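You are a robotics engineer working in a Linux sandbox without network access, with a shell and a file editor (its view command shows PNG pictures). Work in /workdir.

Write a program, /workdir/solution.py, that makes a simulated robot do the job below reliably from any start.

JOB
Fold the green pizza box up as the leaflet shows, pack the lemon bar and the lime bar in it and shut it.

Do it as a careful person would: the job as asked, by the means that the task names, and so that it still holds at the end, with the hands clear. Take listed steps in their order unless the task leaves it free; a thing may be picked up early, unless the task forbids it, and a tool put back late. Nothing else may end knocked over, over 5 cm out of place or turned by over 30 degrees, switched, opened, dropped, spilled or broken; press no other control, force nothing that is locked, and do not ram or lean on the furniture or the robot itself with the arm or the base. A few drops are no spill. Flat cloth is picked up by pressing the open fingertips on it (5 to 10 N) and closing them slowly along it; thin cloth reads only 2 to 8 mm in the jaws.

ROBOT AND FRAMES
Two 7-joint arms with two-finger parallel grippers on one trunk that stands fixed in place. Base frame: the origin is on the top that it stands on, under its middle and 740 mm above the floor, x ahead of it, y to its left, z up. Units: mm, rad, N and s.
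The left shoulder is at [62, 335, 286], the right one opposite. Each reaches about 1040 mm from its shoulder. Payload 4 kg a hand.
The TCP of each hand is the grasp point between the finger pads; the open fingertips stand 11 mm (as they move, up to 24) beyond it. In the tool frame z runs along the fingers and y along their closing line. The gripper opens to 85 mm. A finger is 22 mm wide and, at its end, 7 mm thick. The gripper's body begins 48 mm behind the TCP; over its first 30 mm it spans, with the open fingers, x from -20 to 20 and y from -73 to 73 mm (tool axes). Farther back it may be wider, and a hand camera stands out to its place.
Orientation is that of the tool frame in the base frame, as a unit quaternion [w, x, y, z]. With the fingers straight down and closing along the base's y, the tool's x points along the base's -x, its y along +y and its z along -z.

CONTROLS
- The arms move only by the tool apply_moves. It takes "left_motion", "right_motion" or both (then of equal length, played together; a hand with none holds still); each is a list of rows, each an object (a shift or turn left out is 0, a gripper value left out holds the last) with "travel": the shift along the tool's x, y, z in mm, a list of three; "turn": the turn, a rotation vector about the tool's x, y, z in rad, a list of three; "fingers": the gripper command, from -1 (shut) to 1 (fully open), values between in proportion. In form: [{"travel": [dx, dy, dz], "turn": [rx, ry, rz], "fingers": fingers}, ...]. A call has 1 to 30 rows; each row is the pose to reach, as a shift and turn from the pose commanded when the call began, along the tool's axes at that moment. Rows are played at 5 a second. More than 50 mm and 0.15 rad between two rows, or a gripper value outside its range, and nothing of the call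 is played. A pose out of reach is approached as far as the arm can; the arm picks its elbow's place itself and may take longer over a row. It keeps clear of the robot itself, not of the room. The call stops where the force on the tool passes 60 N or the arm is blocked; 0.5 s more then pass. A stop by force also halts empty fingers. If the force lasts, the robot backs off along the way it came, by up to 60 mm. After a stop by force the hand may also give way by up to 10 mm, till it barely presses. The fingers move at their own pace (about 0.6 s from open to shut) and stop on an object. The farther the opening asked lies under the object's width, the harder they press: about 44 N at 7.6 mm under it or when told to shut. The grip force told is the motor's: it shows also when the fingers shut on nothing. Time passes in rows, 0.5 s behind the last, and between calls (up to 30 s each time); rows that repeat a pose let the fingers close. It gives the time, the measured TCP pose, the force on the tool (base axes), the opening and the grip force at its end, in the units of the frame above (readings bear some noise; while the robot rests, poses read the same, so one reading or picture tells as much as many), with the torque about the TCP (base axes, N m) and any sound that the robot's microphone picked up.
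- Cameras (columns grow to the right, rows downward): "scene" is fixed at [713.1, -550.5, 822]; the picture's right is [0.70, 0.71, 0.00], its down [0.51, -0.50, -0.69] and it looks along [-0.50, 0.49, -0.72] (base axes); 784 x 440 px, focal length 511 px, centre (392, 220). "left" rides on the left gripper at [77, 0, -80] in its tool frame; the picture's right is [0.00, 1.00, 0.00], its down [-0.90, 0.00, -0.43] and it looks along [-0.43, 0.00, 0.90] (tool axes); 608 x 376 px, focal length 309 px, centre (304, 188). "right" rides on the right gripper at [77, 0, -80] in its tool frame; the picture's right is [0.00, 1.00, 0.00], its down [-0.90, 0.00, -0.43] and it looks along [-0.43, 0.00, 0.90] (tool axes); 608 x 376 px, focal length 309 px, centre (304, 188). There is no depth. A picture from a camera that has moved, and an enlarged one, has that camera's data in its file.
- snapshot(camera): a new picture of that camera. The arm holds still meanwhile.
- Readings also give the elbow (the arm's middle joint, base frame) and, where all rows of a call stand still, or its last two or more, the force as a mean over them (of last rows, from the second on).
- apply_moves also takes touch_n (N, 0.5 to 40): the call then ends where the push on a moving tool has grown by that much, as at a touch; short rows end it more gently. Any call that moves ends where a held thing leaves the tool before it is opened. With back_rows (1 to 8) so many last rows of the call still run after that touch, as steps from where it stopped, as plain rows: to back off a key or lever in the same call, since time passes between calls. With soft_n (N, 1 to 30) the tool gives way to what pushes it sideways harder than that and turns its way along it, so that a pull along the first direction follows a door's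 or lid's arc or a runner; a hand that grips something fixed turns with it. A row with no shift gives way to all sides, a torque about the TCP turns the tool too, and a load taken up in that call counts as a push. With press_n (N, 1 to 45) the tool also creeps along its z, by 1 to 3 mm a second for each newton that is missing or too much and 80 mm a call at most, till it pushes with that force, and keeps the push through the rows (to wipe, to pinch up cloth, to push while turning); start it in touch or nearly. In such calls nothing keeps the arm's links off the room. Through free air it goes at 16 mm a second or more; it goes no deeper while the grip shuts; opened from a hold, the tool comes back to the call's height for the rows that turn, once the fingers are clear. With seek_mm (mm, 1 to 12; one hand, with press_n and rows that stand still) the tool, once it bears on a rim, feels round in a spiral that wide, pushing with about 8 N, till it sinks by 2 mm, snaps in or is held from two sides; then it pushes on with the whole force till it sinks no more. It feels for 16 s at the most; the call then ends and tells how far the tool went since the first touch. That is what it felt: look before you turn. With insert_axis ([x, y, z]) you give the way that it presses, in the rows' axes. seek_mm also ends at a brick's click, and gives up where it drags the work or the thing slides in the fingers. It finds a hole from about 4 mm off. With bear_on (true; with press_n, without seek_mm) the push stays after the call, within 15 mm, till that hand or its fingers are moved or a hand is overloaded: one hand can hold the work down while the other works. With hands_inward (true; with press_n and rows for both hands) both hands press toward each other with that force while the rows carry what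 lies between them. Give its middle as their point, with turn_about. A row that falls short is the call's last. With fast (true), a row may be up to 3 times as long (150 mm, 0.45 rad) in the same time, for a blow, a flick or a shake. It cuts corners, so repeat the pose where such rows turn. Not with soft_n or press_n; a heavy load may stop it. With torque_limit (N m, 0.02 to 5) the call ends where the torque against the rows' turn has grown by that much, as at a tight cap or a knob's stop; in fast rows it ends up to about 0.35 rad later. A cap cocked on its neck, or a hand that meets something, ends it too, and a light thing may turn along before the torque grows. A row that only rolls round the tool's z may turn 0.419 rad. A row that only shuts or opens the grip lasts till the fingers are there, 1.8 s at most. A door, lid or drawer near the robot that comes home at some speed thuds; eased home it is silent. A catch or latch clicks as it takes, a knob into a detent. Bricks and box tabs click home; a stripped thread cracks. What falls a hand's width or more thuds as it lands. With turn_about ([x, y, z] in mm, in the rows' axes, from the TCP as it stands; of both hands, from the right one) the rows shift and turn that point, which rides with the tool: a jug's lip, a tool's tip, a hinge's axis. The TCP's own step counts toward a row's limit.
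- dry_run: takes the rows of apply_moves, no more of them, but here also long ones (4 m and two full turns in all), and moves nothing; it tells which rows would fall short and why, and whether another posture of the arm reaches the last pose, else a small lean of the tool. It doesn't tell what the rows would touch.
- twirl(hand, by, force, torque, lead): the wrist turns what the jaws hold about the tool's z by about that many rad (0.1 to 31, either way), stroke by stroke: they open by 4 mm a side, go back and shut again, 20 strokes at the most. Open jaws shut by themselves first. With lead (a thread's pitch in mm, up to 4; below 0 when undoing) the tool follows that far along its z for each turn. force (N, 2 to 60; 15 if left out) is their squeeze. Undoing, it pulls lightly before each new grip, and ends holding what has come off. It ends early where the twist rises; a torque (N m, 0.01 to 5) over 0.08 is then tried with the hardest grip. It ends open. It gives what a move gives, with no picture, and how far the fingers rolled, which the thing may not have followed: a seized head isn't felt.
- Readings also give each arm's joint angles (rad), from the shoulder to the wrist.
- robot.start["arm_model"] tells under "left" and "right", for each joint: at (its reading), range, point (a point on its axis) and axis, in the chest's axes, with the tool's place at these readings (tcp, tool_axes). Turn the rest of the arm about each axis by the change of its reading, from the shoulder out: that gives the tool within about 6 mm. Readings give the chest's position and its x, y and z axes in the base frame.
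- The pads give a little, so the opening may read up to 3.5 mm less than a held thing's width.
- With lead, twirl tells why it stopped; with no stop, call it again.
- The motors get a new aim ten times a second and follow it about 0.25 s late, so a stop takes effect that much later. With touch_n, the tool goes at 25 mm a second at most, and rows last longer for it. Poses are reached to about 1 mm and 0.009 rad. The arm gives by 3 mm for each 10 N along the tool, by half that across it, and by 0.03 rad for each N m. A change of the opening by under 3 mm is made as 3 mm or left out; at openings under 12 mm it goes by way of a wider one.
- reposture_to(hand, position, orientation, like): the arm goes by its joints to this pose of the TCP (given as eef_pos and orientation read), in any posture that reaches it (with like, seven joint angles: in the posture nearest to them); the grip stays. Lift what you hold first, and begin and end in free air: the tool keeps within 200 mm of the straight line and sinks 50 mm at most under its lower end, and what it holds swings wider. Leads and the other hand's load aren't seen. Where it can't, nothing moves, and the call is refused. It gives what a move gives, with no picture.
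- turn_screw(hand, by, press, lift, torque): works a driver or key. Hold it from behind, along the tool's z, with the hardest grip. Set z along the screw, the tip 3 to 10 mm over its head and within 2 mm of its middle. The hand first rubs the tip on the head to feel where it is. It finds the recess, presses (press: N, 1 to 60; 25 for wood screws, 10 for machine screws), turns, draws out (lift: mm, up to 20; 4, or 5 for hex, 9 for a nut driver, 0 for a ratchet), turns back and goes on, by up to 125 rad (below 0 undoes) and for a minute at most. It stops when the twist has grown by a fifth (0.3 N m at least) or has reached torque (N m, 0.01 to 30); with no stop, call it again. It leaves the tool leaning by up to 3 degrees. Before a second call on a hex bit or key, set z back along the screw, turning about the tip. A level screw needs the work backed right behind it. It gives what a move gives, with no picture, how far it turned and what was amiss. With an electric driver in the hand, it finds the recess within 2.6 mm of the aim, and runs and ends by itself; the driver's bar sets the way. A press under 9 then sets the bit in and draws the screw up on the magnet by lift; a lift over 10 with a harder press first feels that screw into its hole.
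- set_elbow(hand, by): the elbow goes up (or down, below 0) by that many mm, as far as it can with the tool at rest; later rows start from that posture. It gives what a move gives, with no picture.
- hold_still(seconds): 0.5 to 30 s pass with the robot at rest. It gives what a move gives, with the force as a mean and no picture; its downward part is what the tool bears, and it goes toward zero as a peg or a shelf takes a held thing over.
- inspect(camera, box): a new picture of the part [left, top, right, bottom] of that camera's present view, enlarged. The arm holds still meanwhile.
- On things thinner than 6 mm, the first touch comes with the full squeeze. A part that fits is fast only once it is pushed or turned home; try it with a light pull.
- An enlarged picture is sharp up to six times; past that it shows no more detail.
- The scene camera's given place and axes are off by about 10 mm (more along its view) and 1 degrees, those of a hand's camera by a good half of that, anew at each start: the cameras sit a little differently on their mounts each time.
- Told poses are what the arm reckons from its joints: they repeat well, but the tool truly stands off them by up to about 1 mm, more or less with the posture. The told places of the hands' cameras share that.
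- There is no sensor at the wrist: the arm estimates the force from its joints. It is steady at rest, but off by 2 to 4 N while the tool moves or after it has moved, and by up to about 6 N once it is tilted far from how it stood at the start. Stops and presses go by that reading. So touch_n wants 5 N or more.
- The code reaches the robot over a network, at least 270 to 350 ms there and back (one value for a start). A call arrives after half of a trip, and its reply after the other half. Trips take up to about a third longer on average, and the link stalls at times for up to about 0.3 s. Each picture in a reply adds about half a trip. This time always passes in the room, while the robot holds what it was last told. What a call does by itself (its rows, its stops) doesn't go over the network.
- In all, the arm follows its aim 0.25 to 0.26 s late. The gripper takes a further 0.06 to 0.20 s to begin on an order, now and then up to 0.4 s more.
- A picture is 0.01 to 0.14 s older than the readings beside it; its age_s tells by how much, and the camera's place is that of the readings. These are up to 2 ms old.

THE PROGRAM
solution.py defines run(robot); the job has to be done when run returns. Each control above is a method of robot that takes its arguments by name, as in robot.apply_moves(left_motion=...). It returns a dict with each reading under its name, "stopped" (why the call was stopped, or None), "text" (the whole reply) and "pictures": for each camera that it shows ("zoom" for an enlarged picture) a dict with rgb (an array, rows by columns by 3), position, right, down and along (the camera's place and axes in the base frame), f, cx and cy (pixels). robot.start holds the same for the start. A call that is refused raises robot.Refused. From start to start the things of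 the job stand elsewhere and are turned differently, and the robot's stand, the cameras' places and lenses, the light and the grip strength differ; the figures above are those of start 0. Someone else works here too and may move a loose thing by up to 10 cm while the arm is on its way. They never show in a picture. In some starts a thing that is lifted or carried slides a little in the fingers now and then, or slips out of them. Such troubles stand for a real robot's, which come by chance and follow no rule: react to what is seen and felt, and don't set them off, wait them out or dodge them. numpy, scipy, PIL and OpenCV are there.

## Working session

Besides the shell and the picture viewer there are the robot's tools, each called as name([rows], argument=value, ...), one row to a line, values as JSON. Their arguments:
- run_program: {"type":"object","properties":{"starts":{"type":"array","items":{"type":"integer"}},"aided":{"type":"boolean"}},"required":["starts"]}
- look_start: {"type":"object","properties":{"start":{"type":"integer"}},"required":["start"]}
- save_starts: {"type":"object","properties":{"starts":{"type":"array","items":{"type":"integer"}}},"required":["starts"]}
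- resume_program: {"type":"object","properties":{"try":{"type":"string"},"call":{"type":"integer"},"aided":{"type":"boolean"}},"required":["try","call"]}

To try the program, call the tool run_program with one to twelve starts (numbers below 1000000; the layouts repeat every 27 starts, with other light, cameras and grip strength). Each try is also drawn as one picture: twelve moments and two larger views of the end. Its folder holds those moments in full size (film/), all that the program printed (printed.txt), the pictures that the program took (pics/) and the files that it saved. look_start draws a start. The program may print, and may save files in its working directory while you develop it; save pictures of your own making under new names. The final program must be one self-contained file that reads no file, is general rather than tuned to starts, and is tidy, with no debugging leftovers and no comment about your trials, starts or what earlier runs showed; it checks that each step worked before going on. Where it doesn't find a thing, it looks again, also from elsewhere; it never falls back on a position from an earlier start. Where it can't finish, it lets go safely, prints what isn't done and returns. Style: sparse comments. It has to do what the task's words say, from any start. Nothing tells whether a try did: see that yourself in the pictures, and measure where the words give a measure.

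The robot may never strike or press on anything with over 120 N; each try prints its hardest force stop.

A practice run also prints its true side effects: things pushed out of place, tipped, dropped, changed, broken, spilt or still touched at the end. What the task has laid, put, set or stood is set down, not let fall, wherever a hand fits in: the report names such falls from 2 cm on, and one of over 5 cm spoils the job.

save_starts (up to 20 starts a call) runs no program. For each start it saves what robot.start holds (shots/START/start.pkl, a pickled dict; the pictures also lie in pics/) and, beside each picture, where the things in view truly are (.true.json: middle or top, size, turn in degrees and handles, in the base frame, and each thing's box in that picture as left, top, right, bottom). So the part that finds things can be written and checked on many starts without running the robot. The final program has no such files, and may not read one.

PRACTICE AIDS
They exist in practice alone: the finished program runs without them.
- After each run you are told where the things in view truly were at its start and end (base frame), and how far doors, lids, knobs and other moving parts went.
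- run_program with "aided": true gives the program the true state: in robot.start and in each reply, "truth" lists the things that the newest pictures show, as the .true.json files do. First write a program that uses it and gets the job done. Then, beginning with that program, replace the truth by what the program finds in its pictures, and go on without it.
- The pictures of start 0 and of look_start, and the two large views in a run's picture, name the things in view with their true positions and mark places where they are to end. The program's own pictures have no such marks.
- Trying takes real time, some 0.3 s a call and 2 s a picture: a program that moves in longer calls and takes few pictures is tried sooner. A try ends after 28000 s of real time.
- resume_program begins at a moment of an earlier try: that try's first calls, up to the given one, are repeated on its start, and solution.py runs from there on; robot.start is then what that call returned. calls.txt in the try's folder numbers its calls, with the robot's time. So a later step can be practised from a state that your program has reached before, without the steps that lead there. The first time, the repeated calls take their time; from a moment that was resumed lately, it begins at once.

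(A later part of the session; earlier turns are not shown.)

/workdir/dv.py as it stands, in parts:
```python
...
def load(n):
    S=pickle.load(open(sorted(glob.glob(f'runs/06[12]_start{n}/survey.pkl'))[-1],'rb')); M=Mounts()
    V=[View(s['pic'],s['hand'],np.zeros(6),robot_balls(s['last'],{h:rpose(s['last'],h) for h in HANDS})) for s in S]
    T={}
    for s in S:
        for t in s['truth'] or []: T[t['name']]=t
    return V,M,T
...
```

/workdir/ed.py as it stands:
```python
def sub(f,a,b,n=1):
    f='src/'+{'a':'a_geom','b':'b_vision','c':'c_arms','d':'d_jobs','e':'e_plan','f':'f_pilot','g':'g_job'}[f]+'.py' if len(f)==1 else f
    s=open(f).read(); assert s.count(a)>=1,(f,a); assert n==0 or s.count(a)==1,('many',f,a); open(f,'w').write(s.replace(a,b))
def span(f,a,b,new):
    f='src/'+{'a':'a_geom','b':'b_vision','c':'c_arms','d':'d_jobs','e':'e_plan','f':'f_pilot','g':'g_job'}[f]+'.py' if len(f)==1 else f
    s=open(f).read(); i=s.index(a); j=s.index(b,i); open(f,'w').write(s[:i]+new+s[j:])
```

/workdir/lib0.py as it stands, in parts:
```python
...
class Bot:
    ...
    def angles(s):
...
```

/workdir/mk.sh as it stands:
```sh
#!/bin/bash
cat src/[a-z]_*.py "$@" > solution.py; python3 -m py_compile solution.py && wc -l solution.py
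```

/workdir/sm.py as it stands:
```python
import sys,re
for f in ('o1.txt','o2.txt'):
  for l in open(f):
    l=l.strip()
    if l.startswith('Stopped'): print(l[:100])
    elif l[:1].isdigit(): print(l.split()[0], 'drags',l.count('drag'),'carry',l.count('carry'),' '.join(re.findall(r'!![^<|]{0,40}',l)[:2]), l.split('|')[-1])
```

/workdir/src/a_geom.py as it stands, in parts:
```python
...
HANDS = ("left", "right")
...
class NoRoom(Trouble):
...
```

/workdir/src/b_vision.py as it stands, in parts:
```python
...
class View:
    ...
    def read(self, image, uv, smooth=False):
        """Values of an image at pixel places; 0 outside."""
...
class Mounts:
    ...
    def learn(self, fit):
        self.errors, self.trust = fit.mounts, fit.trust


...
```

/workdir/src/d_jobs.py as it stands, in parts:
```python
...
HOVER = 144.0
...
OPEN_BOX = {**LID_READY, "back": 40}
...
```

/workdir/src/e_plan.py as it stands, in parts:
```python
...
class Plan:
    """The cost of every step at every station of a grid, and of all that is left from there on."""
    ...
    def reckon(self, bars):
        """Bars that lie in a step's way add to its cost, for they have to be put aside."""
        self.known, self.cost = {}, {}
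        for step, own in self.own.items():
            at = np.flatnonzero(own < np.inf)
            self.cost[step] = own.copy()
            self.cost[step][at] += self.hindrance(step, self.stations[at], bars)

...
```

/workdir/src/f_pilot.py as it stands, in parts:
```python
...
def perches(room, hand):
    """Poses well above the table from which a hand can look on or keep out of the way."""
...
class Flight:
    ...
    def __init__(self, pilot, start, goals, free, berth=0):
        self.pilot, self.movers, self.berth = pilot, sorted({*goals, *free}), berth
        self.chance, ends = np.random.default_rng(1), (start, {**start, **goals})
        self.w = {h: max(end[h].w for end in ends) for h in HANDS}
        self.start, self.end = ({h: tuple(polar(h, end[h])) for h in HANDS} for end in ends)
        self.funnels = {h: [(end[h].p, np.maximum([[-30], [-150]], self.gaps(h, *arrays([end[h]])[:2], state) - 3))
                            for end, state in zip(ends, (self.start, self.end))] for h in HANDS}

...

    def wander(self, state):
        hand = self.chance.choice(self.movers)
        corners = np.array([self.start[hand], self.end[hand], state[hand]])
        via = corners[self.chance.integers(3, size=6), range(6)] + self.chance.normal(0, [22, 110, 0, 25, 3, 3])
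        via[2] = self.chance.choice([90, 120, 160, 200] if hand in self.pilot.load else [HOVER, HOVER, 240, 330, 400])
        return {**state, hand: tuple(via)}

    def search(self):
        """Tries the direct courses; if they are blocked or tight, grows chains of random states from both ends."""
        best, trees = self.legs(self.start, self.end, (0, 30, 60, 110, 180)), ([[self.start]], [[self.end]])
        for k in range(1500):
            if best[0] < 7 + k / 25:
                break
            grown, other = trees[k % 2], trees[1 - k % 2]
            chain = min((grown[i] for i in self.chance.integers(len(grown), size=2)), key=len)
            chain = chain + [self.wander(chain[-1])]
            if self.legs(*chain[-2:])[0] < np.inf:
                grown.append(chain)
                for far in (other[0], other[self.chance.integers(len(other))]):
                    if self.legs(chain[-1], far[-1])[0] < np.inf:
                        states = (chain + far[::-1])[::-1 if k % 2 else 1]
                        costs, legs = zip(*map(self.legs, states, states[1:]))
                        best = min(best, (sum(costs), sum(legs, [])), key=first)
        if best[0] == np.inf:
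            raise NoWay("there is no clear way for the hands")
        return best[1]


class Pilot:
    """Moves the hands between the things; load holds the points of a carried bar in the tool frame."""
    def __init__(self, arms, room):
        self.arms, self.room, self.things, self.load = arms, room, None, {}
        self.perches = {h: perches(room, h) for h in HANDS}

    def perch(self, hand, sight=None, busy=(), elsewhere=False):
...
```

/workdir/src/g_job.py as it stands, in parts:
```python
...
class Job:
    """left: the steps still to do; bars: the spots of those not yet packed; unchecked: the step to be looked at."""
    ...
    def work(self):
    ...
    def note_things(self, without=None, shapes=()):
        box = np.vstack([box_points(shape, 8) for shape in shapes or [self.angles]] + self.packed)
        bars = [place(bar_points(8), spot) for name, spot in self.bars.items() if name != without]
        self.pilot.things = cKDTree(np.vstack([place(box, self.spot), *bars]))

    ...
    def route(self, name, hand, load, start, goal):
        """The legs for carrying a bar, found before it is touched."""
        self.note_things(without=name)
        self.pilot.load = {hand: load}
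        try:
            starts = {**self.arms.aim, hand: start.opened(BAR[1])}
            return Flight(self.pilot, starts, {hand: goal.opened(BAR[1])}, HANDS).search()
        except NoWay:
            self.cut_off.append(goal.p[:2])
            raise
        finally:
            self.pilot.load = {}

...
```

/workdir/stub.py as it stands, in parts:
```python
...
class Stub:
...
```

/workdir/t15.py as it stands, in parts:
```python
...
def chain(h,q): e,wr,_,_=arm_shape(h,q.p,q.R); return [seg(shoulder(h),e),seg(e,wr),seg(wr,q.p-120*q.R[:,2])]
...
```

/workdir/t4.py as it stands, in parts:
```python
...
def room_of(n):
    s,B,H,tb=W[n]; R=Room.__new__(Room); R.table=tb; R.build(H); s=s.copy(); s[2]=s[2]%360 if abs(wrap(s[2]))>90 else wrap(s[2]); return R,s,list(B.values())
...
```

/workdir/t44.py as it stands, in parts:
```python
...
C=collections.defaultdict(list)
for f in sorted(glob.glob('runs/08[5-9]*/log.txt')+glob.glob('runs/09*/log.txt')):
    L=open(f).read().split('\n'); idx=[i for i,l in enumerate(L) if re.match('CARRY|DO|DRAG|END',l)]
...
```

```bash
cd /workdir && cat > t50.py <<'EOF'
import pickle,json,glob,sys,numpy as np
from PIL import Image
def ns(d):
    g={'__name__':'__main__'}; exec(''.join(open(f).read() for f in sorted(glob.glob(d+'/[a-z]_*.py'))),g); return g
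R='runs/094_start124'; S=pickle.load(open(R+'/shots.pkl','rb'))
def views(g,s):
    V=[]; last=s['last']
    def rp(h):
        w,x,y,z=last[h+'_orientation']; return g['Pose'](np.array(last[h+'_eef_pos'],float),g['Rotation'].from_quat([x,y,z,w]).as_matrix(),min(85,last[h+'_gripper_width']))
    balls=g['robot_balls'](last,{h:rp(h) for h in g['HANDS']})
    for k,(told,f,c) in enumerate(s['told']):
        p=glob.glob(f"{R}/pics/{s['call']-len(s['told'])+1+k:03d}_*.png")[0]; h=p.split('_')[-1][:-4]
        V.append(g['View'](dict(rgb=np.array(Image.open(p).convert('RGB')),position=told[0],right=told[1][0],down=told[1][1],along=told[1][2],f=f,cx=c[0]+.5,cy=c[1]+.5),h,np.zeros(6),balls))
    return V
out=[]
for d in ('src_bak5','src'):
    g=ns(d); V=sum((views(g,s) for s in S[:4]),[]); M=g['Mounts'](); o=[]
    sp=g['find_blank'](V); fit=g['fit_box'](V,M,sp,{},reaches=(12,12,8,5,3,2)); M.learn(fit)
    B=[g['find_bar'](V,n,(fit.spot,{})) for n in g['BARS']]; room=g['Room'](V,fit.spot,B)
    o+=[sp,fit.spot,[fit.share,fit.doubt],*B,room.table.ravel(),[room.height.sum(),room.field.mean()]]
    s=S[-1]; V=views(g,s); f=g['study'](V,M,s['spot'],[s['angles']],{'lid':(20,95)}); o+=[f.spot,[f.angles['lid'],f.share],g['search_box'](V,s['spot']+[30,20,5],f.angles)]
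    o+=[g['joints_for']('left',g['lens_at']((140,180,500),180)),g['box_points'](g['TRAY'],9).sum(0)]
    out.append(np.concatenate([np.ravel(v) for v in o]))
print(np.round(out[0],2)); print(abs(out[0]-out[1]).max())
EOF
timeout 550 python3 t50.py 2>&1 | tail -15; cat o1.txt o2.txt | grep -c '^[0-9]'
```

```text
Traceback (most recent call last):
  File "/workdir/t50.py", line 17, in <module>
    g=ns(d); V=sum((views(g,s) for s in S[:4]),[]); M=g['Mounts'](); o=[]
               ~~~^^^^^^^^^^^^^^^^^^^^^^^^^^^^^^^^
  File "/workdir/t50.py", line 17, in <genexpr>
    g=ns(d); V=sum((views(g,s) for s in S[:4]),[]); M=g['Mounts'](); o=[]
                    ~~~~~^^^^^
  File "/workdir/t50.py", line 12, in views
    p=glob.glob(f"{R}/pics/{s['call']-len(s['told'])+1+k:03d}_*.png")[0]; h=p.split('_')[-1][:-4]
      ~~~~~~~~~~~~~~~~~~~~~~~~~~~~~~~~~~~~~~~~~~~~~~~~~~~~~~~~~~~~~~~^^^
IndexError: list index out of range
5
```

```bash
cd /workdir && python3 - <<'EOF'
s=open('t50.py').read()
s=s.replace('''p=glob.glob(f"{R}/pics/{s['call']-len(s['told'])+1+k:03d}_*.png")[0]; h=p.split('_')[-1][:-4]''','''p=next(P); h=p.split('_')[-1][:-4]''')
s=s.replace("    V=[]; last=s['last']","    V=[]; last=s['last']; P=iter(PICS[sum(len(x['told']) for x in S[:[id(x) for x in S].index(id(s))]):])")
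s=s.replace("def views(","PICS=[p for p in sorted(glob.glob(R+'/pics/*.png')) if '/000_' not in p]; print(len(PICS),sum(len(x['told']) for x in S))\ndef views(")
open('t50.py','w').write(s)
EOF
timeout 550 python3 t50.py 2>&1 | tail -15; cat o1.txt o2.txt | grep -c '^[0-9]'
```

```text
166 166
[ 4.8000000e+01  1.5200000e+02  4.0000000e+00  4.6620000e+01
  1.4993000e+02  2.0600000e+00  8.8000000e-01  1.4000000e+00
  5.6740000e+01 -1.7830000e+02 -8.5930000e+01  2.6224000e+02
 -2.0975000e+02  3.2230000e+01 -1.3600000e+02 -4.1600000e+02
  5.6000000e+02  7.2000000e+02  4.3616560e+06  1.0699000e+02
  1.7920000e+02 -5.3630000e+01  1.1850000e+01  8.8980000e+01
  6.2000000e-01  1.7815000e+02 -5.5390000e+01  1.2320000e+01
  5.6000000e-01 -5.0000000e-02  0.0000000e+00  1.7300000e+00
  0.0000000e+00  1.8500000e+00  2.5800000e+00 -1.0600000e+00
  1.3490191e+05  2.6213690e+04]
0.0
5
```

```bash
cd /workdir && sleep 420; python3 sm.py
```

```text
2 drags 3 carry 3   robot 693s calls 232 slack -6 cpu 63
5 drags 7 carry 4   robot 835s calls 286 slack -1 cpu 68
7 drags 5 carry 3   robot 737s calls 245 slack 6 cpu 43
Stopped: packing the bars does not work
16 drags 6 carry 12 !!there is no clear way for the hands carr !!there is no clear way for the hands carr  robot 778s calls 247 slack -1 cpu 199
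17 drags 5 carry 4   robot 734s calls 247 slack -10 cpu 60
0 drags 2 carry 2   robot 638s calls 206 slack 17 cpu 113
1 drags 2 carry 2   robot 664s calls 212 slack -10 cpu 98
3 drags 3 carry 4   robot 667s calls 224 slack -6 cpu 101
15 drags 2 carry 2   robot 622s calls 203 slack -16 cpu 79
19 drags 3 carry 3   robot 710s calls 235 slack 4 cpu 96
18 drags 3 carry 3   robot 691s calls 229 slack -6 cpu 67
23 drags 2 carry 2   robot 630s calls 205 slack -4 cpu 71
13 drags 4 carry 4   robot 697s calls 234 slack 2 cpu 104
14 drags 2 carry 4   robot 717s calls 239 slack -6 cpu 103
```

```bash
cd /workdir && grep '^16 ' o1.txt | cut -c1-2500; cat pr.py | head -30
```

```text
16 <3legs 2s> Fols1 dragr[180, -132, 36] carry:lemon,l[58, -177, -86]>[-60, -220, 270] <8legs 1s> dragr[180, -132, 36] carry:lime,l[262, -209, 31]>[280, 520, 0] <6legs 1s> <7legs 5s> dragr[180, -132, 36] <5legs 0s> Fols-1 Eare1 Eare1 dragl[165, -44, 12] <3legs 1s> Eare-1 Eare-1 Lif <4legs 0s> Rol <7legs 1s> Loc dragr[240, -330, 12] Folw-1 Folw1 Folala Rai carry:lemon,l[-60, -218, 90]>[231, -287, 12] <4legs 0s> <7legs 4s> dragr[180, -66, 12] <3legs 0s> carry:lime,l[280, 520, 180]>[184, -85, 12] <3legs 0s> !!there is no clear way for the hands carry:lime,l[280, 520, 180]>[184, -85, 12] !!there is no clear way for the hands carry:lime,l[280, 520, 180]>[184, -85, 12] !!there is no clear way for the hands carry:lime,l[280, 520, 180]>[184, -85, 192] !!there is no clear way for the hands carry:lime,l[280, 520, 180]>[184, -85, 12] !!there is no clear way for the hands carry:lime,l[280, 520, 180]>[184, -85, 12] !!there is no clear way for the hands carry:lime,l[280, 520, 180]>[184, -85, 12] !!there is no clear way for the hands carry:lime,l[280, 520, 180]>[184, -85, 12] !!there is no clear way for the hands carry:lime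,l[280, 520, 180]>[184, -85, 192] !!there is no clear way for the hands !!packing the bars does not work | robot 778s calls 247 slack -1 cpu 199
import pickle,sys
exec(open('solution.py').read())
ims=[]
for a in sys.argv[1:]:
    if a.isdigit():
        s,B,H,T=pickle.load(open('rooms.pkl','rb'))[int(a)]
    else:
        D=pickle.load(open(f'runs/{a}/room.pkl','rb')); s,B,H,T=D['spot'],D['bars'],D['height'],D['table']
    im=cv2.applyColorMap((H*255./320).astype('u1'),cv2.COLORMAP_VIRIDIS); k=3; im=cv2.resize(im,None,fx=k,fy=k,interpolation=cv2.INTER_NEAREST)
    px=lambda P: np.round((P[:,[1,0]]-[AREA[1],AREA[0]])/8*k).astype(np.int32)
    for _,o in PANELS.values(): cv2.polylines(im,[px(place(o,s))],True,(0,255,0))
    for b in B.values(): cv2.polylines(im,[px(place(bar_points(200)[[0,1,3,2]],b))],True,(0,200,255))
    (x0,y0),(x1,y1)=T; cv2.polylines(im,[px(np.array([[x0,y0],[x1,y0],[x1,y1],[x0,y1]]))],True,(255,255,255))
    for c in ((0,0),(62,335),(62,-335)): cv2.circle(im,tuple(px(np.array([c]))[0].tolist()),int(50/8*k),(0,0,255))
    cv2.putText(im,a,(5,20),0,.7,(255,255,255),2); ims.append(im); print(a,np.round(s),T.tolist())
while len(ims)%2: ims.append(ims[0]*0)
cv2.imwrite('v/m.png',np.vstack([np.hstack(ims[i:i+2]) for i in range(0,len(ims),2)]))
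```

```bash
cd /workdir && python3 pr.py 16 2 && cat t42.py | head -40 && ls -d runs/09*_start{16,43,70,97,124} 2>/dev/null
```

```text
16 [ 50. 149.   2.] [[-128.0, -408.0], [400.0, 728.0]]
2 [165.  54. -17.] [[-80.0, -456.0], [608.0, 712.0]]
exec(open('t34.py').read().split("if __name__")[0])
def go(J):
    J.survey=lambda:None; del out[:]
    try: Job.work(J)
    except Trouble as t: print('STOP',t)
    print(' '.join(out))
out=[]
J=job_at('094_start110',(198,-111,0),OPEN_BOX,[(-11,-271,-67),(172,-292,-80)],lambda s:not isinstance(s,(Pack,LowerLid,PressLid)))
for n in BARS: print(n,{k:v.round(1).tolist() for k,v in J.pick_costs(n).items() if v.min()<np.inf})
go(J)
runs/092_start124
runs/094_start124
```

View /workdir/v/m.png

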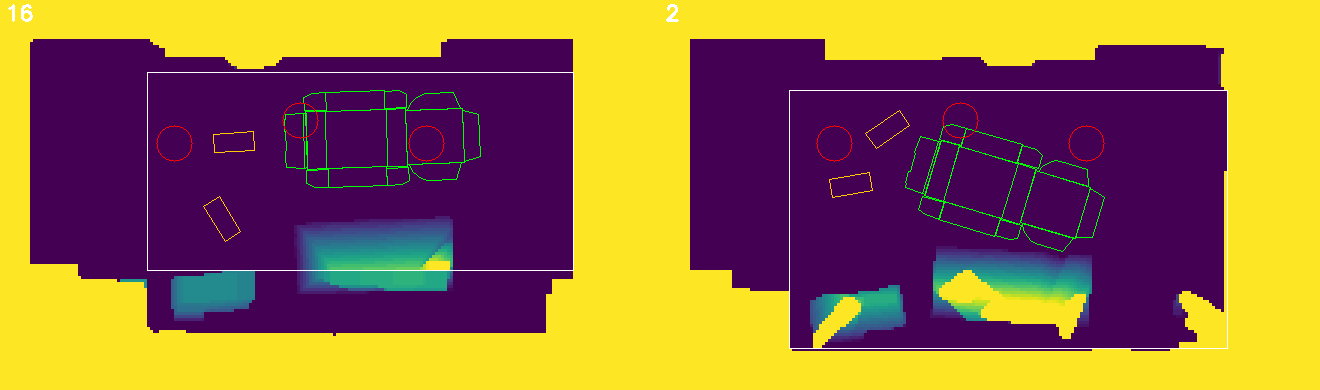

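```bash
cd /workdir && cat t34.py | head -30; python3 sm.py | tail -12
```

```text
exec(open('stub.py').read().split('for N in map')[0])
def job_at(run,spot,angles,bars,done):
    D=pickle.load(open(f'runs/{run}/room.pkl','rb')); R=Room.__new__(Room); R.table=D['table']; R.build(D['height'])
    J=Job(Stub()); J.room,J.spot,J.bars,J.angles=R,np.array(spot,float),dict(zip(BARS,np.array(bars,float))),angles
    J.plan=Plan(R,J.spot,J.order); J.plan.reckon(J.bars.values()); J.pilot=Pilot(J.arms,R); J.note_things()
    J.left=frozenset(s for st in J.order for s in st if not done(s)); J.arms.force=lambda h:np.zeros(3); return J
if __name__=='__main__':
    out=[]
    J=job_at('091_start113',(150,-26,11),{**TRAY,('wing',-1):58},[(-40,-180,120),(-60,-318,120)],lambda s:not(isinstance(s,(RaiseBack,Pack,LowerLid,PressLid)) or getattr(s,'panel',0) in ('flap',('wing',1))))
    for lee in (0,5,10):
        J.room.leeway=lee
        C=J.plan.choices(J.left,J.spot,J.bars.values(),True); print(lee,len(C),box_gap(J.room,[J.angles],J.spot[None]),[(round(c[0],1),None if c[2] is None else c[2].astype(int).tolist()) for c in C[:6]])
        print([i for i,c in enumerate(C) if c[2] is None or J.find_drag(c[2])][:10])
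    J.room.leeway=0; J.work=None
    def go(J):
        J.survey=lambda:None; del out[:]
        try: Job.work(J)
        except Trouble as t: print('STOP',t)
        print(' '.join(out))
    go(J)
    J=job_at('091_start115',(166,88,204),LID_READY,[(-59,221,90),(70,198,27)],lambda s:not(isinstance(s,(RaiseBack,Pack,LowerLid,PressLid)))); go(J)
Stopped: packing the bars does not work
16 drags 6 carry 12 !!there is no clear way for the hands carr !!there is no clear way for the hands carr  robot 778s calls 247 slack -1 cpu 199
17 drags 5 carry 4   robot 734s calls 247 slack -10 cpu 60
0 drags 2 carry 2   robot 638s calls 206 slack 17 cpu 113
1 drags 2 carry 2   robot 664s calls 212 slack -10 cpu 98
3 drags 3 carry 4   robot 667s calls 224 slack -6 cpu 101
15 drags 2 carry 2   robot 622s calls 203 slack -16 cpu 79
19 drags 3 carry 3   robot 710s calls 235 slack 4 cpu 96
18 drags 3 carry 3   robot 691s calls 229 slack -6 cpu 67
23 drags 2 carry 2   robot 630s calls 205 slack -4 cpu 71
13 drags 4 carry 4   robot 697s calls 234 slack 2 cpu 104
14 drags 2 carry 4   robot 717s calls 239 slack -6 cpu 103
```

```bash
cd /workdir && grep -H "^TROUBLE" runs/09[1-4]_*/log.txt | grep -i "clear way\|each other\|no place" | sed 's/runs\///; s/\/log.txt//' | cut -c1-150 | uniq -c | head -20
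cat > t51.py <<'EOF'
exec(open('t34.py').read().split("if __name__")[0])
def go(J):
    J.survey=lambda:None; del out[:]
    try: Job.work(J)
    except Trouble as t: print('STOP',t)
    print(' '.join(out))
out=[]
R,_,_=room_of(16)
J=Job(Stub()); J.room,J.spot,J.bars,J.angles=R,np.array((180,-66,12.)),{'lime':np.array((280,520,0.))},OPEN_BOX
J.plan=Plan(R,J.spot,J.order); J.plan.reckon(J.bars.values()); J.pilot=Pilot(J.arms,R); J.note_things(); J.arms.force=lambda h:np.zeros(3)
J.left=frozenset([*J.order[-3],*J.order[-2],*J.order[-1]]); t=time.time(); go(J); print(time.time()-t)
EOF
cat > e48.py <<'EOF'
from ed import *
sub('f', '''    def wander(self, state):''', '''    def wander(self, state, carry_low):''')
sub('f', '''        via[2] = self.chance.choice([90, 120, 160, 200] if hand in self.pilot.load else [HOVER, HOVER, 240, 330, 400])
''', '''        low = carry_low and hand in self.pilot.load
        via[2] = self.chance.choice([90, 120, 160, 200] if low else [HOVER, HOVER, 240, 330, 400])
''')
sub('f', '''self.wander(chain[-1])]''', '''self.wander(chain[-1], k < 700)]''')
EOF
python3 e48.py && timeout 560 python3 t51.py 2>&1 | cut -c1-900
```

```text
      1 091_start113:TROUBLE there is no clear way for the hands @search<route<carry<h<pack
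      7 092_start100:TROUBLE the arms are in each other's way @fly<bring<approach<do<h
      6 092_start108:TROUBLE the arms are in each other's way @fly<bring<approach<do<h
      1 092_start108:TROUBLE the arms are in each other's way @fly<bring<approach<drag<h
     12 092_start108:TROUBLE the arms are in each other's way @fly<bring<approach<do<h
      3 092_start113:TROUBLE the arms are in each other's way @fly<bring<approach<do<h
      4 092_start115:TROUBLE the arms are in each other's way @fly<bring<approach<do<h
      1 092_start115:TROUBLE the arms are in each other's way @fly<bring<approach<drag<h
     18 092_start115:TROUBLE the arms are in each other's way @fly<bring<stand_back<h<look
      4 092_start125:TROUBLE the arms are in each other's way @fly<bring<approach<do<h
      6 092_start125:TROUBLE the arms are in each other's way @fly<bring<stand_back<h<look
      4 092_start132:TROUBLE the arms are in each other's way @fly<bring<approach<do<h
      1 092_start132:TROUBLE the arms are in each other's way @fly<bring<approach<drag<h
      1 092_start132:TROUBLE the arms are in each other's way @fly<bring<approach<do<h
      1 092_start132:TROUBLE the arms are in each other's way @fly<bring<approach<carry<h
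      1 092_start132:TROUBLE the arms are in each other's way @fly<carry<h<pack<advance
      1 092_start138:TROUBLE the arms are in each other's way @fly<bring<approach<carry<h
      1 092_start138:TROUBLE the arms are in each other's way @fly<bring<stand_back<h<find_bars
      2 092_start138:TROUBLE the arms are in each other's way @fly<bring<approach<carry<h
      8 092_start138:TROUBLE the arms are in each other's way @fly<bring<approach<do<h
carry:lime,l[280, 520, 0]>[184, -85, 12] <3legs 1s> <9legs 9s> Low Pre
11.537703037261963
```

```bash
cd /workdir && cat > e49.py <<'EOF'
from ed import *
sub('f', '''        self.pilot, self.movers, self.berth = pilot, sorted({*goals, *free}), berth
        self.chance, ends = np.random.default_rng(1), (start, {**start, **goals})
''', '''        self.pilot, self.movers, self.berth, self.chance = pilot, sorted({*goals, *free}), berth, pilot.chance
        ends = start, {**start, **goals}
''')
sub('f', '''        self.perches = {h: perches(room, h) for h in HANDS}
''', '''        self.perches, self.chance = {h: perches(room, h) for h in HANDS}, np.random.default_rng(1)
''')
sub('g', '''            self.cut_off.append(goal.p[:2])
            raise
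''', '''            self.cut_off.append(goal.p[:2])
            raise NoRoom(f"there is no clear way for the {name} bar") from None
''')
EOF
python3 e49.py && sleep 480; python3 sm.py
```

```text
2 drags 3 carry 3   robot 693s calls 232 slack -6 cpu 63
5 drags 7 carry 4   robot 835s calls 286 slack -1 cpu 68
7 drags 5 carry 3   robot 737s calls 245 slack 6 cpu 43
Stopped: packing the bars does not work
16 drags 6 carry 12 !!there is no clear way for the hands carr !!there is no clear way for the hands carr  robot 778s calls 247 slack -1 cpu 199
17 drags 5 carry 4   robot 734s calls 247 slack -10 cpu 60
0 drags 2 carry 2   robot 638s calls 206 slack 17 cpu 113
1 drags 2 carry 2   robot 664s calls 212 slack -10 cpu 98
4 drags 2 carry 3   robot 664s calls 218 slack -3 cpu 96
6 drags 2 carry 2   robot 634s calls 207 slack 7 cpu 105
8 drags 2 carry 2   robot 641s calls 207 slack -10 cpu 91
9 drags 4 carry 5   robot 706s calls 238 slack -6 cpu 94
10 drags 4 carry 4   robot 680s calls 227 slack -6 cpu 90
11 drags 3 carry 3   robot 693s calls 226 slack 4 cpu 95
3 drags 3 carry 4   robot 667s calls 224 slack -6 cpu 101
15 drags 2 carry 2   robot 622s calls 203 slack -16 cpu 79
19 drags 3 carry 3   robot 710s calls 235 slack 4 cpu 96
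18 drags 3 carry 3   robot 691s calls 229 slack -6 cpu 67
23 drags 2 carry 2   robot 630s calls 205 slack -4 cpu 71
13 drags 4 carry 4   robot 697s calls 234 slack 2 cpu 104
14 drags 2 carry 4   robot 717s calls 239 slack -6 cpu 103
20 drags 4 carry 3   robot 682s calls 228 slack -1 cpu 92
21 drags 2 carry 2   robot 676s calls 216 slack 5 cpu 103
22 drags 3 carry 3   robot 662s calls 218 slack -0 cpu 83
24 drags 5 carry 3 !!no hand can take a bar to the box dragr[  robot 685s calls 227 slack -1 cpu 93
25 drags 5 carry 3   robot 743s calls 252 slack 5 cpu 62
26 drags 3 carry 3   robot 666s calls 224 slack -6 cpu 83
```

```bash
cd /workdir && pkill -f stub.py; ./mk.sh t_aid.py
```

```text
2290 solution.py
```

run_program(starts=[164,163,166,141,143,144,145,146,147,148,149,153], aided=true)

```text
start 164: the program ran to its end; ended at 916 s after 475 calls; force stops 0; side effects: none; picture: runs/096_start164/film.png
truly, at the start (base frame, mm): green pizza box middle [166.0, 53.0, 2.0], turned -17.0 degrees; lemon bar middle [26.0, -195.0, 10.0], turned 34.0 degrees; green pizza box inside top [166.0, 55.0, 3.0], turned -17.0 degrees; lime bar middle [173.0, -292.0, 10.0], turned -170.0 degrees; loaf tin middle [495.0, -280.0, 35.0], turned -84.0 degrees; leaflet middle [440.0, 133.0, 133.0], turned -93.0 degrees; green pizza box right side middle [264.0, 24.0, 2.0], turned to -0.0 degrees (shut 90.0, open 0.0); green pizza box right front ear middle [233.0, -79.0, 2.0], turned to -0.0 degrees (shut 90.0, open 0.0); green pizza box right back ear middle [294.0, 127.0, 2.0], turned to 0.0 degrees (shut 90.0, open 0.0)
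truly, at the end (base frame, mm): leaflet middle [440.0, 133.0, 133.0], turned -93.0 degrees; green pizza box right lid wing middle [273.0, -115.0, 30.0], turned to 88.0 degrees (shut 90.0, open 0.0); green pizza box right side middle [277.0, -117.0, 27.0], turned to 89.9 degrees (shut 90.0, open 0.0); green pizza box left lid wing middle [128.0, -115.0, 30.0], turned to 88.0 degrees (shut 90.0, open 0.0); green pizza box left side middle [124.0, -117.0, 27.0], turned to 90.3 degrees (shut 90.0, open 0.0); green pizza box lid middle [200.0, -113.0, 50.0], turned to 91.3 degrees (shut 90.0, open 0.0); green pizza box back wall middle [200.0, -36.0, 27.0], turned to 90.5 degrees (shut 90.0, open 0.0); green pizza box wall top middle [201.0, -196.0, 53.0], turned to 79.9 degrees (shut 90.0, open 0.0); green pizza box lid flap middle [201.0, -184.0, 27.0], turned to 101.2 degrees (shut 90.0, open 0.0); green pizza box inner wall middle [201.0, -192.0, 29.0], turned to 99.2 degrees (shut 90.0, open 0.0); green pizza box front wall middle [201.0, -199.0, 27.0], turned to 89.5 degrees (shut 90.0, open 0.0); loaf tin middle [495.0, -280.0, 35.0], turned -84.0 degrees
truly, parts that move: green pizza box right side turns from 90 (shut) to 0 (open) degrees: -0 at the start, -0 to 157.6 on the way, 89.9 at the end; green pizza box right front ear turns from 90 (shut) to 0 (open) degrees: -0 at the start, -66.6 to 155.2 on the way, 89.6 at the end; green pizza box right back ear turns from 90 (shut) to 0 (open) degrees: 0 at the start, -67.6 to 160.8 on the way, 91.8 at the end; green pizza box back wall turns from 90 (shut) to 0 (open) degrees: -0 at the start, -3.3 to 90.5 on the way, 90.5 at the end; green pizza box left back ear turns from 90 (shut) to 0 (open) degrees: 0 at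 the start, -66.4 to 156.8 on the way, 90.1 at the end; green pizza box lid turns from 90 (shut) to 0 (open) degrees: 0 at the start, -0.8 to 91.3 on the way, 91.3 at the end; green pizza box left lid wing turns from 90 (shut) to 0 (open) degrees: 0 at the start, -0.1 to 99 on the way, 88 at the end; green pizza box left side turns from 90 (shut) to 0 (open) degrees: -0 at the start, -0.1 to 157.2 on the way, 90.3 at the end
The box is folded, holds both bars and is shut.

start 163: the program ran to its end; ended at 979 s after 481 calls; force stops 0; side effects: none; picture: runs/096_start163/film.png
truly, at the start (base frame, mm): green pizza box middle [100.0, -145.0, 2.0], turned -178.0 degrees; lemon bar middle [177.0, 213.0, 10.0], turned 21.0 degrees; green pizza box inside top [100.0, -147.0, 3.0], turned -178.0 degrees; lime bar middle [53.0, 192.0, 10.0], turned 7.0 degrees; green pizza box left back ear middle [205.0, -249.0, 2.0], turned to 0.0 degrees (shut 90.0, open 0.0); green pizza box left side middle [202.0, -142.0, 2.0], turned to -0.0 degrees (shut 90.0, open 0.0); green pizza box left front ear middle [198.0, -34.0, 2.0], turned to -0.0 degrees (shut 90.0, open 0.0); green pizza box left lid wing middle [198.0, -355.0, 2.0], turned to 0.0 degrees (shut 90.0, open 0.0)
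truly, at the end (base frame, mm): green pizza box middle [231.0, 53.0, 2.0], turned 179.0 degrees; green pizza box inside top [231.0, 52.0, 3.0], turned 179.0 degrees; green pizza box lid middle [231.0, 49.0, 50.0], turned to 91.2 degrees (shut 90.0, open 0.0); green pizza box left lid wing middle [303.0, 51.0, 31.0], turned to 88.0 degrees (shut 90.0, open 0.0); green pizza box left side middle [307.0, 53.0, 27.0], turned to 89.9 degrees (shut 90.0, open 0.0); green pizza box wall top middle [232.0, 132.0, 53.0], turned to 79.7 degrees (shut 90.0, open 0.0); green pizza box left front ear middle [279.0, 131.0, 27.0], turned to 89.6 degrees (shut 90.0, open 0.0); green pizza box lid flap middle [231.0, 121.0, 28.0], turned to 101.1 degrees (shut 90.0, open 0.0); green pizza box inner wall middle [232.0, 128.0, 29.0], turned to 99.4 degrees (shut 90.0, open 0.0); green pizza box front wall middle [232.0, 135.0, 27.0], turned to 89.5 degrees (shut 90.0, open 0.0); green pizza box back wall middle [230.0, -28.0, 27.0], turned to 90.5 degrees (shut 90.0, open 0.0); green pizza box right lid wing middle [158.0, 52.0, 31.0], turned to 88.0 degrees (shut 90.0, open 0.0); green pizza box right side middle [154.0, 54.0, 27.0], turned to 89.8 degrees (shut 90.0, open 0.0)
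truly, parts that move: green pizza box left back ear turns from 90 (shut) to 0 (open) degrees: 0 at the start, -60.5 to 157.3 on the way, 90 at the end; green pizza box left side turns from 90 (shut) to 0 (open) degrees: -0 at the start, -0.1 to 155.4 on the way, 89.9 at the end; green pizza box left front ear turns from 90 (shut) to 0 (open) degrees: -0 at the start, -60.6 to 157.8 on the way, 89.6 at the end; green pizza box left lid wing turns from 90 (shut) to 0 (open) degrees: 0 at the start, -0.1 to 104.4 on the way, 88 at the end; green pizza box inner wall turns from 90 (shut) to 0 (open) degrees: 0 at the start, -0.5 to 112.2 on the way, 99.4 at the end; green pizza box wall top turns from 90 (shut) to 0 (open) degrees: -0 at the start, -1 to 80.1 on the way, 79.7 at the end; green pizza box back wall turns from 90 (shut) to 0 (open) degrees: -0 at the start, -3.5 to 90.5 on the way, 90.5 at the end; green pizza box front wall turns from 90 (shut) to 0 (open) degrees: -0 at the start, -0.2 to 90.5 on the way, 89.5 at the end
The box is folded, holds both bars and is shut.

start 166: the program ran to its end; ended at 820 s after 430 calls; force stops 0; side effects: none; picture: runs/096_start166/film.png
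truly, at the start (base frame, mm): green pizza box middle [160.0, -157.0, 2.0], turned -169.0 degrees; lemon bar middle [208.0, 263.0, 10.0], turned 161.0 degrees; green pizza box inside top [160.0, -159.0, 3.0], turned -169.0 degrees; lime bar middle [152.0, 138.0, 10.0], turned -118.0 degrees; green pizza box left back ear middle [280.0, -243.0, 2.0], turned to 0.0 degrees (shut 90.0, open 0.0); green pizza box left side middle [260.0, -138.0, 2.0], turned to -0.0 degrees (shut 90.0, open 0.0); green pizza box left front ear middle [240.0, -33.0, 2.0], turned to -0.0 degrees (shut 90.0, open 0.0); green pizza box left lid wing middle [290.0, -349.0, 2.0], turned to 0.0 degrees (shut 90.0, open 0.0); green pizza box back wall middle [180.0, -263.0, 2.0], turned to -0.0 degrees (shut 90.0, open 0.0); green pizza box inner wall middle [129.0, 4.0, 2.0], turned to 0.0 degrees (shut 90.0, open 0.0); green pizza box wall top middle [134.0, -24.0, 2.0], turned to -0.0 degrees (shut 90.0, open 0.0); green pizza box lid middle [199.0, -363.0, 2.0], turned to 0.0 degrees (shut 90.0, open 0.0); green pizza box front wall middle [140.0, -52.0, 2.0], turned to -0.0 degrees (shut 90.0, open 0.0)
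truly, at the end (base frame, mm): green pizza box middle [259.0, 52.0, 2.0], turned 178.0 degrees; green pizza box inside top [259.0, 51.0, 3.0], turned 178.0 degrees; green pizza box lid middle [259.0, 48.0, 51.0], turned to 91.0 degrees (shut 90.0, open 0.0); green pizza box back wall middle [256.0, -29.0, 27.0], turned to 90.5 degrees (shut 90.0, open 0.0); green pizza box right back ear middle [208.0, -24.0, 27.0], turned to 90.4 degrees (shut 90.0, open 0.0); green pizza box wall top middle [262.0, 131.0, 53.0], turned to 79.4 degrees (shut 90.0, open 0.0); green pizza box right lid wing middle [186.0, 53.0, 31.0], turned to 88.0 degrees (shut 90.0, open 0.0); green pizza box right side middle [182.0, 55.0, 27.0], turned to 89.9 degrees (shut 90.0, open 0.0); green pizza box left lid wing middle [331.0, 48.0, 31.0], turned to 88.1 degrees (shut 90.0, open 0.0); green pizza box left side middle [335.0, 49.0, 27.0], turned to 91.1 degrees (shut 90.0, open 0.0); green pizza box lid flap middle [262.0, 119.0, 28.0], turned to 101.0 degrees (shut 90.0, open 0.0); green pizza box inner wall middle [262.0, 127.0, 29.0], turned to 99.6 degrees (shut 90.0, open 0.0); green pizza box front wall middle [262.0, 134.0, 27.0], turned to 89.6 degrees (shut 90.0, open 0.0); green pizza box right front ear middle [215.0, 132.0, 27.0], turned to 89.6 degrees (shut 90.0, open 0.0)
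truly, parts that move: green pizza box left back ear turns from 90 (shut) to 0 (open) degrees: 0 at the start, -68.4 to 157.7 on the way, 90.3 at the end; green pizza box left side turns from 90 (shut) to 0 (open) degrees: -0 at the start, -0.1 to 157.8 on the way, 91.1 at the end; green pizza box left front ear turns from 90 (shut) to 0 (open) degrees: -0 at the start, -68.5 to 155.3 on the way, 89.6 at the end; green pizza box left lid wing turns from 90 (shut) to 0 (open) degrees: 0 at the start, -0.1 to 107.2 on the way, 88.1 at the end; green pizza box back wall turns from 90 (shut) to 0 (open) degrees: -0 at the start, -3.5 to 90.5 on the way, 90.5 at the end; green pizza box inner wall turns from 90 (shut) to 0 (open) degrees: 0 at the start, 0 to 113.2 on the way, 99.6 at the end; green pizza box wall top turns from 90 (shut) to 0 (open) degrees: -0 at the start, -0 to 80.9 on the way, 79.4 at the end; green pizza box lid turns from 90 (shut) to 0 (open) degrees: 0 at the start, -0.7 to 91 on the way, 91 at the end
The box is folded, holds both bars and is shut.

start 141: the program ran to its end; ended at 840 s after 424 calls; force stops 0; side effects: none; picture: runs/096_start141/film.png
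truly, at the start (base frame, mm): green pizza box middle [189.0, -163.0, 2.0], turned -167.0 degrees; lemon bar middle [156.0, 161.0, 10.0], turned -44.0 degrees; green pizza box inside top [189.0, -165.0, 3.0], turned -167.0 degrees; lime bar middle [27.0, 184.0, 10.0], turned -128.0 degrees; green pizza box left back ear middle [312.0, -245.0, 2.0], turned to 0.0 degrees (shut 90.0, open 0.0); green pizza box left side middle [288.0, -141.0, 2.0], turned to -0.0 degrees (shut 90.0, open 0.0); green pizza box left lid wing middle [325.0, -351.0, 2.0], turned to 0.0 degrees (shut 90.0, open 0.0); green pizza box left front ear middle [265.0, -36.0, 2.0], turned to -0.0 degrees (shut 90.0, open 0.0); green pizza box back wall middle [212.0, -268.0, 2.0], turned to -0.0 degrees (shut 90.0, open 0.0); green pizza box lid middle [234.0, -368.0, 2.0], turned to 0.0 degrees (shut 90.0, open 0.0); green pizza box front wall middle [165.0, -59.0, 2.0], turned to -0.0 degrees (shut 90.0, open 0.0); green pizza box wall top middle [159.0, -31.0, 2.0], turned to -0.0 degrees (shut 90.0, open 0.0)
truly, at the end (base frame, mm): green pizza box middle [257.0, 28.0, 2.0], turned 179.0 degrees; green pizza box inside top [257.0, 26.0, 3.0], turned 179.0 degrees; green pizza box lid middle [256.0, 23.0, 50.0], turned to 91.5 degrees (shut 90.0, open 0.0); green pizza box wall top middle [258.0, 106.0, 53.0], turned to 79.9 degrees (shut 90.0, open 0.0); green pizza box right lid wing middle [184.0, 27.0, 30.0], turned to 88.0 degrees (shut 90.0, open 0.0); green pizza box right side middle [180.0, 29.0, 27.0], turned to 90.0 degrees (shut 90.0, open 0.0); green pizza box back wall middle [255.0, -54.0, 27.0], turned to 90.5 degrees (shut 90.0, open 0.0); green pizza box left lid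 wing middle [329.0, 25.0, 30.0], turned to 88.1 degrees (shut 90.0, open 0.0); green pizza box lid flap middle [258.0, 95.0, 27.0], turned to 100.7 degrees (shut 90.0, open 0.0); green pizza box inner wall middle [258.0, 102.0, 29.0], turned to 99.2 degrees (shut 90.0, open 0.0); green pizza box left side middle [333.0, 26.0, 27.0], turned to 90.9 degrees (shut 90.0, open 0.0); green pizza box front wall middle [258.0, 110.0, 27.0], turned to 89.5 degrees (shut 90.0, open 0.0); green pizza box right front ear middle [211.0, 107.0, 27.0], turned to 89.6 degrees (shut 90.0, open 0.0)
truly, parts that move: green pizza box left back ear turns from 90 (shut) to 0 (open) degrees: 0 at the start, -68 to 154 on the way, 90 at the end; green pizza box left side turns from 90 (shut) to 0 (open) degrees: -0 at the start, -0 to 157.7 on the way, 90.9 at the end; green pizza box left lid wing turns from 90 (shut) to 0 (open) degrees: 0 at the start, -0.1 to 103.7 on the way, 88.1 at the end; green pizza box left front ear turns from 90 (shut) to 0 (open) degrees: -0 at the start, -68.1 to 158.8 on the way, 89.6 at the end; green pizza box back wall turns from 90 (shut) to 0 (open) degrees: -0 at the start, -3.2 to 90.5 on the way, 90.5 at the end; green pizza box lid turns from 90 (shut) to 0 (open) degrees: 0 at the start, -0.7 to 91.5 on the way, 91.5 at the end; green pizza box front wall turns from 90 (shut) to 0 (open) degrees: -0 at the start, -0.1 to 90 on the way, 89.5 at the end; green pizza box wall top turns from 90 (shut) to 0 (open) degrees: -0 at the start, -1.2 to 80.9 on the way, 79.9 at the end
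The box is folded, holds both bars and is shut.

start 143: the program ran to its end; ended at 818 s after 425 calls; force stops 0; side effects: none; picture: runs/096_start143/film.png
truly, at the start (base frame, mm): green pizza box middle [216.0, -129.0, 2.0], turned -177.0 degrees; lemon bar middle [168.0, 221.0, 10.0], turned 142.0 degrees; green pizza box inside top [216.0, -131.0, 3.0], turned -177.0 degrees; lime bar middle [8.0, 149.0, 10.0], turned -79.0 degrees; green pizza box left back ear middle [323.0, -231.0, 2.0], turned to 0.0 degrees (shut 90.0, open 0.0); green pizza box left lid wing middle [317.0, -337.0, 2.0], turned to 0.0 degrees (shut 90.0, open 0.0); green pizza box left side middle [318.0, -124.0, 2.0], turned to -0.0 degrees (shut 90.0, open 0.0); green pizza box left front ear middle [313.0, -17.0, 2.0], turned to -0.0 degrees (shut 90.0, open 0.0); green pizza box inner wall middle [208.0, 36.0, 2.0], turned to 0.0 degrees (shut 90.0, open 0.0); green pizza box wall top middle [210.0, 7.0, 2.0], turned to -0.0 degrees (shut 90.0, open 0.0); green pizza box back wall middle [221.0, -236.0, 2.0], turned to -0.0 degrees (shut 90.0, open 0.0); green pizza box front wall middle [211.0, -22.0, 2.0], turned to -0.0 degrees (shut 90.0, open 0.0); green pizza box lid middle [226.0, -338.0, 2.0], turned to 0.0 degrees (shut 90.0, open 0.0); green pizza box lid flap middle [230.0, -435.0, 2.0], turned to 0.0 degrees (shut 90.0, open 0.0)
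truly, at the end (base frame, mm): green pizza box inside top [228.0, 49.0, 3.0], turned 179.0 degrees; green pizza box lid middle [228.0, 46.0, 50.0], turned to 91.6 degrees (shut 90.0, open 0.0); green pizza box left lid wing middle [301.0, 47.0, 30.0], turned to 88.1 degrees (shut 90.0, open 0.0); green pizza box left side middle [304.0, 49.0, 27.0], turned to 91.0 degrees (shut 90.0, open 0.0); green pizza box wall top middle [230.0, 129.0, 53.0], turned to 79.3 degrees (shut 90.0, open 0.0); green pizza box lid flap middle [229.0, 117.0, 27.0], turned to 101.2 degrees (shut 90.0, open 0.0); green pizza box inner wall middle [229.0, 125.0, 29.0], turned to 99.7 degrees (shut 90.0, open 0.0); green pizza box front wall middle [230.0, 132.0, 27.0], turned to 89.6 degrees (shut 90.0, open 0.0); green pizza box back wall middle [227.0, -31.0, 27.0], turned to 90.5 degrees (shut 90.0, open 0.0); green pizza box right lid wing middle [155.0, 50.0, 30.0], turned to 87.9 degrees (shut 90.0, open 0.0); green pizza box right side middle [152.0, 52.0, 27.0], turned to 89.8 degrees (shut 90.0, open 0.0)
truly, parts that move: green pizza box left back ear turns from 90 (shut) to 0 (open) degrees: 0 at the start, -70.6 to 154.9 on the way, 90 at the end; green pizza box left lid wing turns from 90 (shut) to 0 (open) degrees: 0 at the start, -0.1 to 105 on the way, 88.1 at the end; green pizza box left side turns from 90 (shut) to 0 (open) degrees: -0 at the start, -0 to 158.5 on the way, 91 at the end; green pizza box left front ear turns from 90 (shut) to 0 (open) degrees: -0 at the start, -70.7 to 158.5 on the way, 89.6 at the end; green pizza box inner wall turns from 90 (shut) to 0 (open) degrees: 0 at the start, 0 to 107.1 on the way, 99.7 at the end; green pizza box wall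 top turns from 90 (shut) to 0 (open) degrees: -0 at the start, -0.4 to 80.7 on the way, 79.3 at the end; green pizza box back wall turns from 90 (shut) to 0 (open) degrees: -0 at the start, -3.4 to 90.5 on the way, 90.5 at the end; green pizza box front wall turns from 90 (shut) to 0 (open) degrees: -0 at the start, -0.1 to 90 on the way, 89.6 at the end
The box is folded, holds both bars and is shut.

start 144: the program ran to its end; ended at 907 s after 484 calls; force stops 0; side effects: none; picture: runs/096_start144/film.png
truly, at the start (base frame, mm): green pizza box middle [155.0, -154.0, 2.0], turned 167.0 degrees; lemon bar middle [247.0, 161.0, 10.0], turned -146.0 degrees; green pizza box inside top [155.0, -156.0, 3.0], turned 167.0 degrees; lime bar middle [40.0, 167.0, 10.0], turned 72.0 degrees; green pizza box left front ear middle [278.0, -71.0, 2.0], turned to -0.0 degrees (shut 90.0, open 0.0); green pizza box left back ear middle [231.0, -281.0, 2.0], turned to 0.0 degrees (shut 90.0, open 0.0); green pizza box inner wall middle [191.0, 6.0, 2.0], turned to 0.0 degrees (shut 90.0, open 0.0); green pizza box wall top middle [184.0, -21.0, 2.0], turned to -0.0 degrees (shut 90.0, open 0.0); green pizza box left side middle [255.0, -176.0, 2.0], turned to -0.0 degrees (shut 90.0, open 0.0); green pizza box left lid wing middle [199.0, -382.0, 2.0], turned to 0.0 degrees (shut 90.0, open 0.0); green pizza box front wall middle [178.0, -50.0, 2.0], turned to -0.0 degrees (shut 90.0, open 0.0); green pizza box back wall middle [132.0, -259.0, 2.0], turned to -0.0 degrees (shut 90.0, open 0.0)
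truly, at the end (base frame, mm): green pizza box inside top [209.0, 95.0, 3.0], turned -179.0 degrees; green pizza box lid middle [209.0, 92.0, 50.0], turned to 91.2 degrees (shut 90.0, open 0.0); green pizza box back wall middle [210.0, 15.0, 27.0], turned to 90.5 degrees (shut 90.0, open 0.0); green pizza box right lid wing middle [136.0, 94.0, 31.0], turned to 88.1 degrees (shut 90.0, open 0.0); green pizza box right side middle [133.0, 96.0, 27.0], turned to 90.6 degrees (shut 90.0, open 0.0); green pizza box wall top middle [207.0, 175.0, 53.0], turned to 79.8 degrees (shut 90.0, open 0.0); green pizza box left lid wing middle [281.0, 96.0, 31.0], turned to 88.0 degrees (shut 90.0, open 0.0); green pizza box left side middle [285.0, 98.0, 27.0], turned to 90.5 degrees (shut 90.0, open 0.0); green pizza box lid flap middle [208.0, 164.0, 28.0], turned to 101.3 degrees (shut 90.0, open 0.0); green pizza box inner wall middle [207.0, 172.0, 29.0], turned to 99.2 degrees (shut 90.0, open 0.0); green pizza box front wall middle [207.0, 179.0, 27.0], turned to 89.5 degrees (shut 90.0, open 0.0); leaflet middle [-167.0, -211.0, 133.0], turned 90.0 degrees
truly, parts that move: green pizza box left front ear turns from 90 (shut) to 0 (open) degrees: -0 at the start, -72.1 to 158.2 on the way, 89.6 at the end; green pizza box left back ear turns from 90 (shut) to 0 (open) degrees: 0 at the start, -72.1 to 154.9 on the way, 90 at the end; green pizza box inner wall turns from 90 (shut) to 0 (open) degrees: 0 at the start, 0 to 102.3 on the way, 99.2 at the end; green pizza box wall top turns from 90 (shut) to 0 (open) degrees: -0 at the start, -0.2 to 80.3 on the way, 79.8 at the end; green pizza box left side turns from 90 (shut) to 0 (open) degrees: -0 at the start, -0.1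 to 159 on the way, 90.5 at the end; green pizza box left lid wing turns from 90 (shut) to 0 (open) degrees: 0 at the start, -0.1 to 102.6 on the way, 88 at the end; green pizza box front wall turns from 90 (shut) to 0 (open) degrees: -0 at the start, -0.2 to 90.5 on the way, 89.5 at the end; green pizza box back wall turns from 90 (shut) to 0 (open) degrees: -0 at the start, -4.3 to 90.5 on the way, 90.5 at the end
The box is folded, holds both bars and is shut.

start 145: the program ran to its end; ended at 952 s after 487 calls; force stops 0; side effects: none; picture: runs/096_start145/film.png
truly, at the start (base frame, mm): green pizza box middle [206.0, -179.0, 2.0], turned -163.0 degrees; lemon bar middle [149.0, 112.0, 10.0], turned -126.0 degrees; green pizza box inside top [206.0, -180.0, 3.0], turned -163.0 degrees; lime bar middle [20.0, 144.0, 10.0], turned 136.0 degrees; green pizza box left lid wing middle [356.0, -354.0, 2.0], turned to 0.0 degrees (shut 90.0, open 0.0); green pizza box left back ear middle [335.0, -250.0, 2.0], turned to 0.0 degrees (shut 90.0, open 0.0); green pizza box left front ear middle [271.0, -46.0, 2.0], turned to -0.0 degrees (shut 90.0, open 0.0); green pizza box lid middle [267.0, -378.0, 2.0], turned to -0.0 degrees (shut 90.0, open 0.0); green pizza box back wall middle [237.0, -281.0, 2.0], turned to -0.0 degrees (shut 90.0, open 0.0); green pizza box left side middle [303.0, -148.0, 2.0], turned to -0.0 degrees (shut 90.0, open 0.0); green pizza box lid flap middle [296.0, -471.0, 2.0], turned to 0.0 degrees (shut 90.0, open 0.0); green pizza box inner wall middle [157.0, -21.0, 2.0], turned to -0.0 degrees (shut 90.0, open 0.0); green pizza box right lid wing middle [181.0, -409.0, 2.0], turned to 0.0 degrees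 (shut 90.0, open 0.0); green pizza box wall top middle [165.0, -49.0, 2.0], turned to -0.0 degrees (shut 90.0, open 0.0); green pizza box front wall middle [174.0, -76.0, 2.0], turned to -0.0 degrees (shut 90.0, open 0.0); green pizza box right back ear middle [140.0, -311.0, 2.0], turned to 0.0 degrees (shut 90.0, open 0.0)
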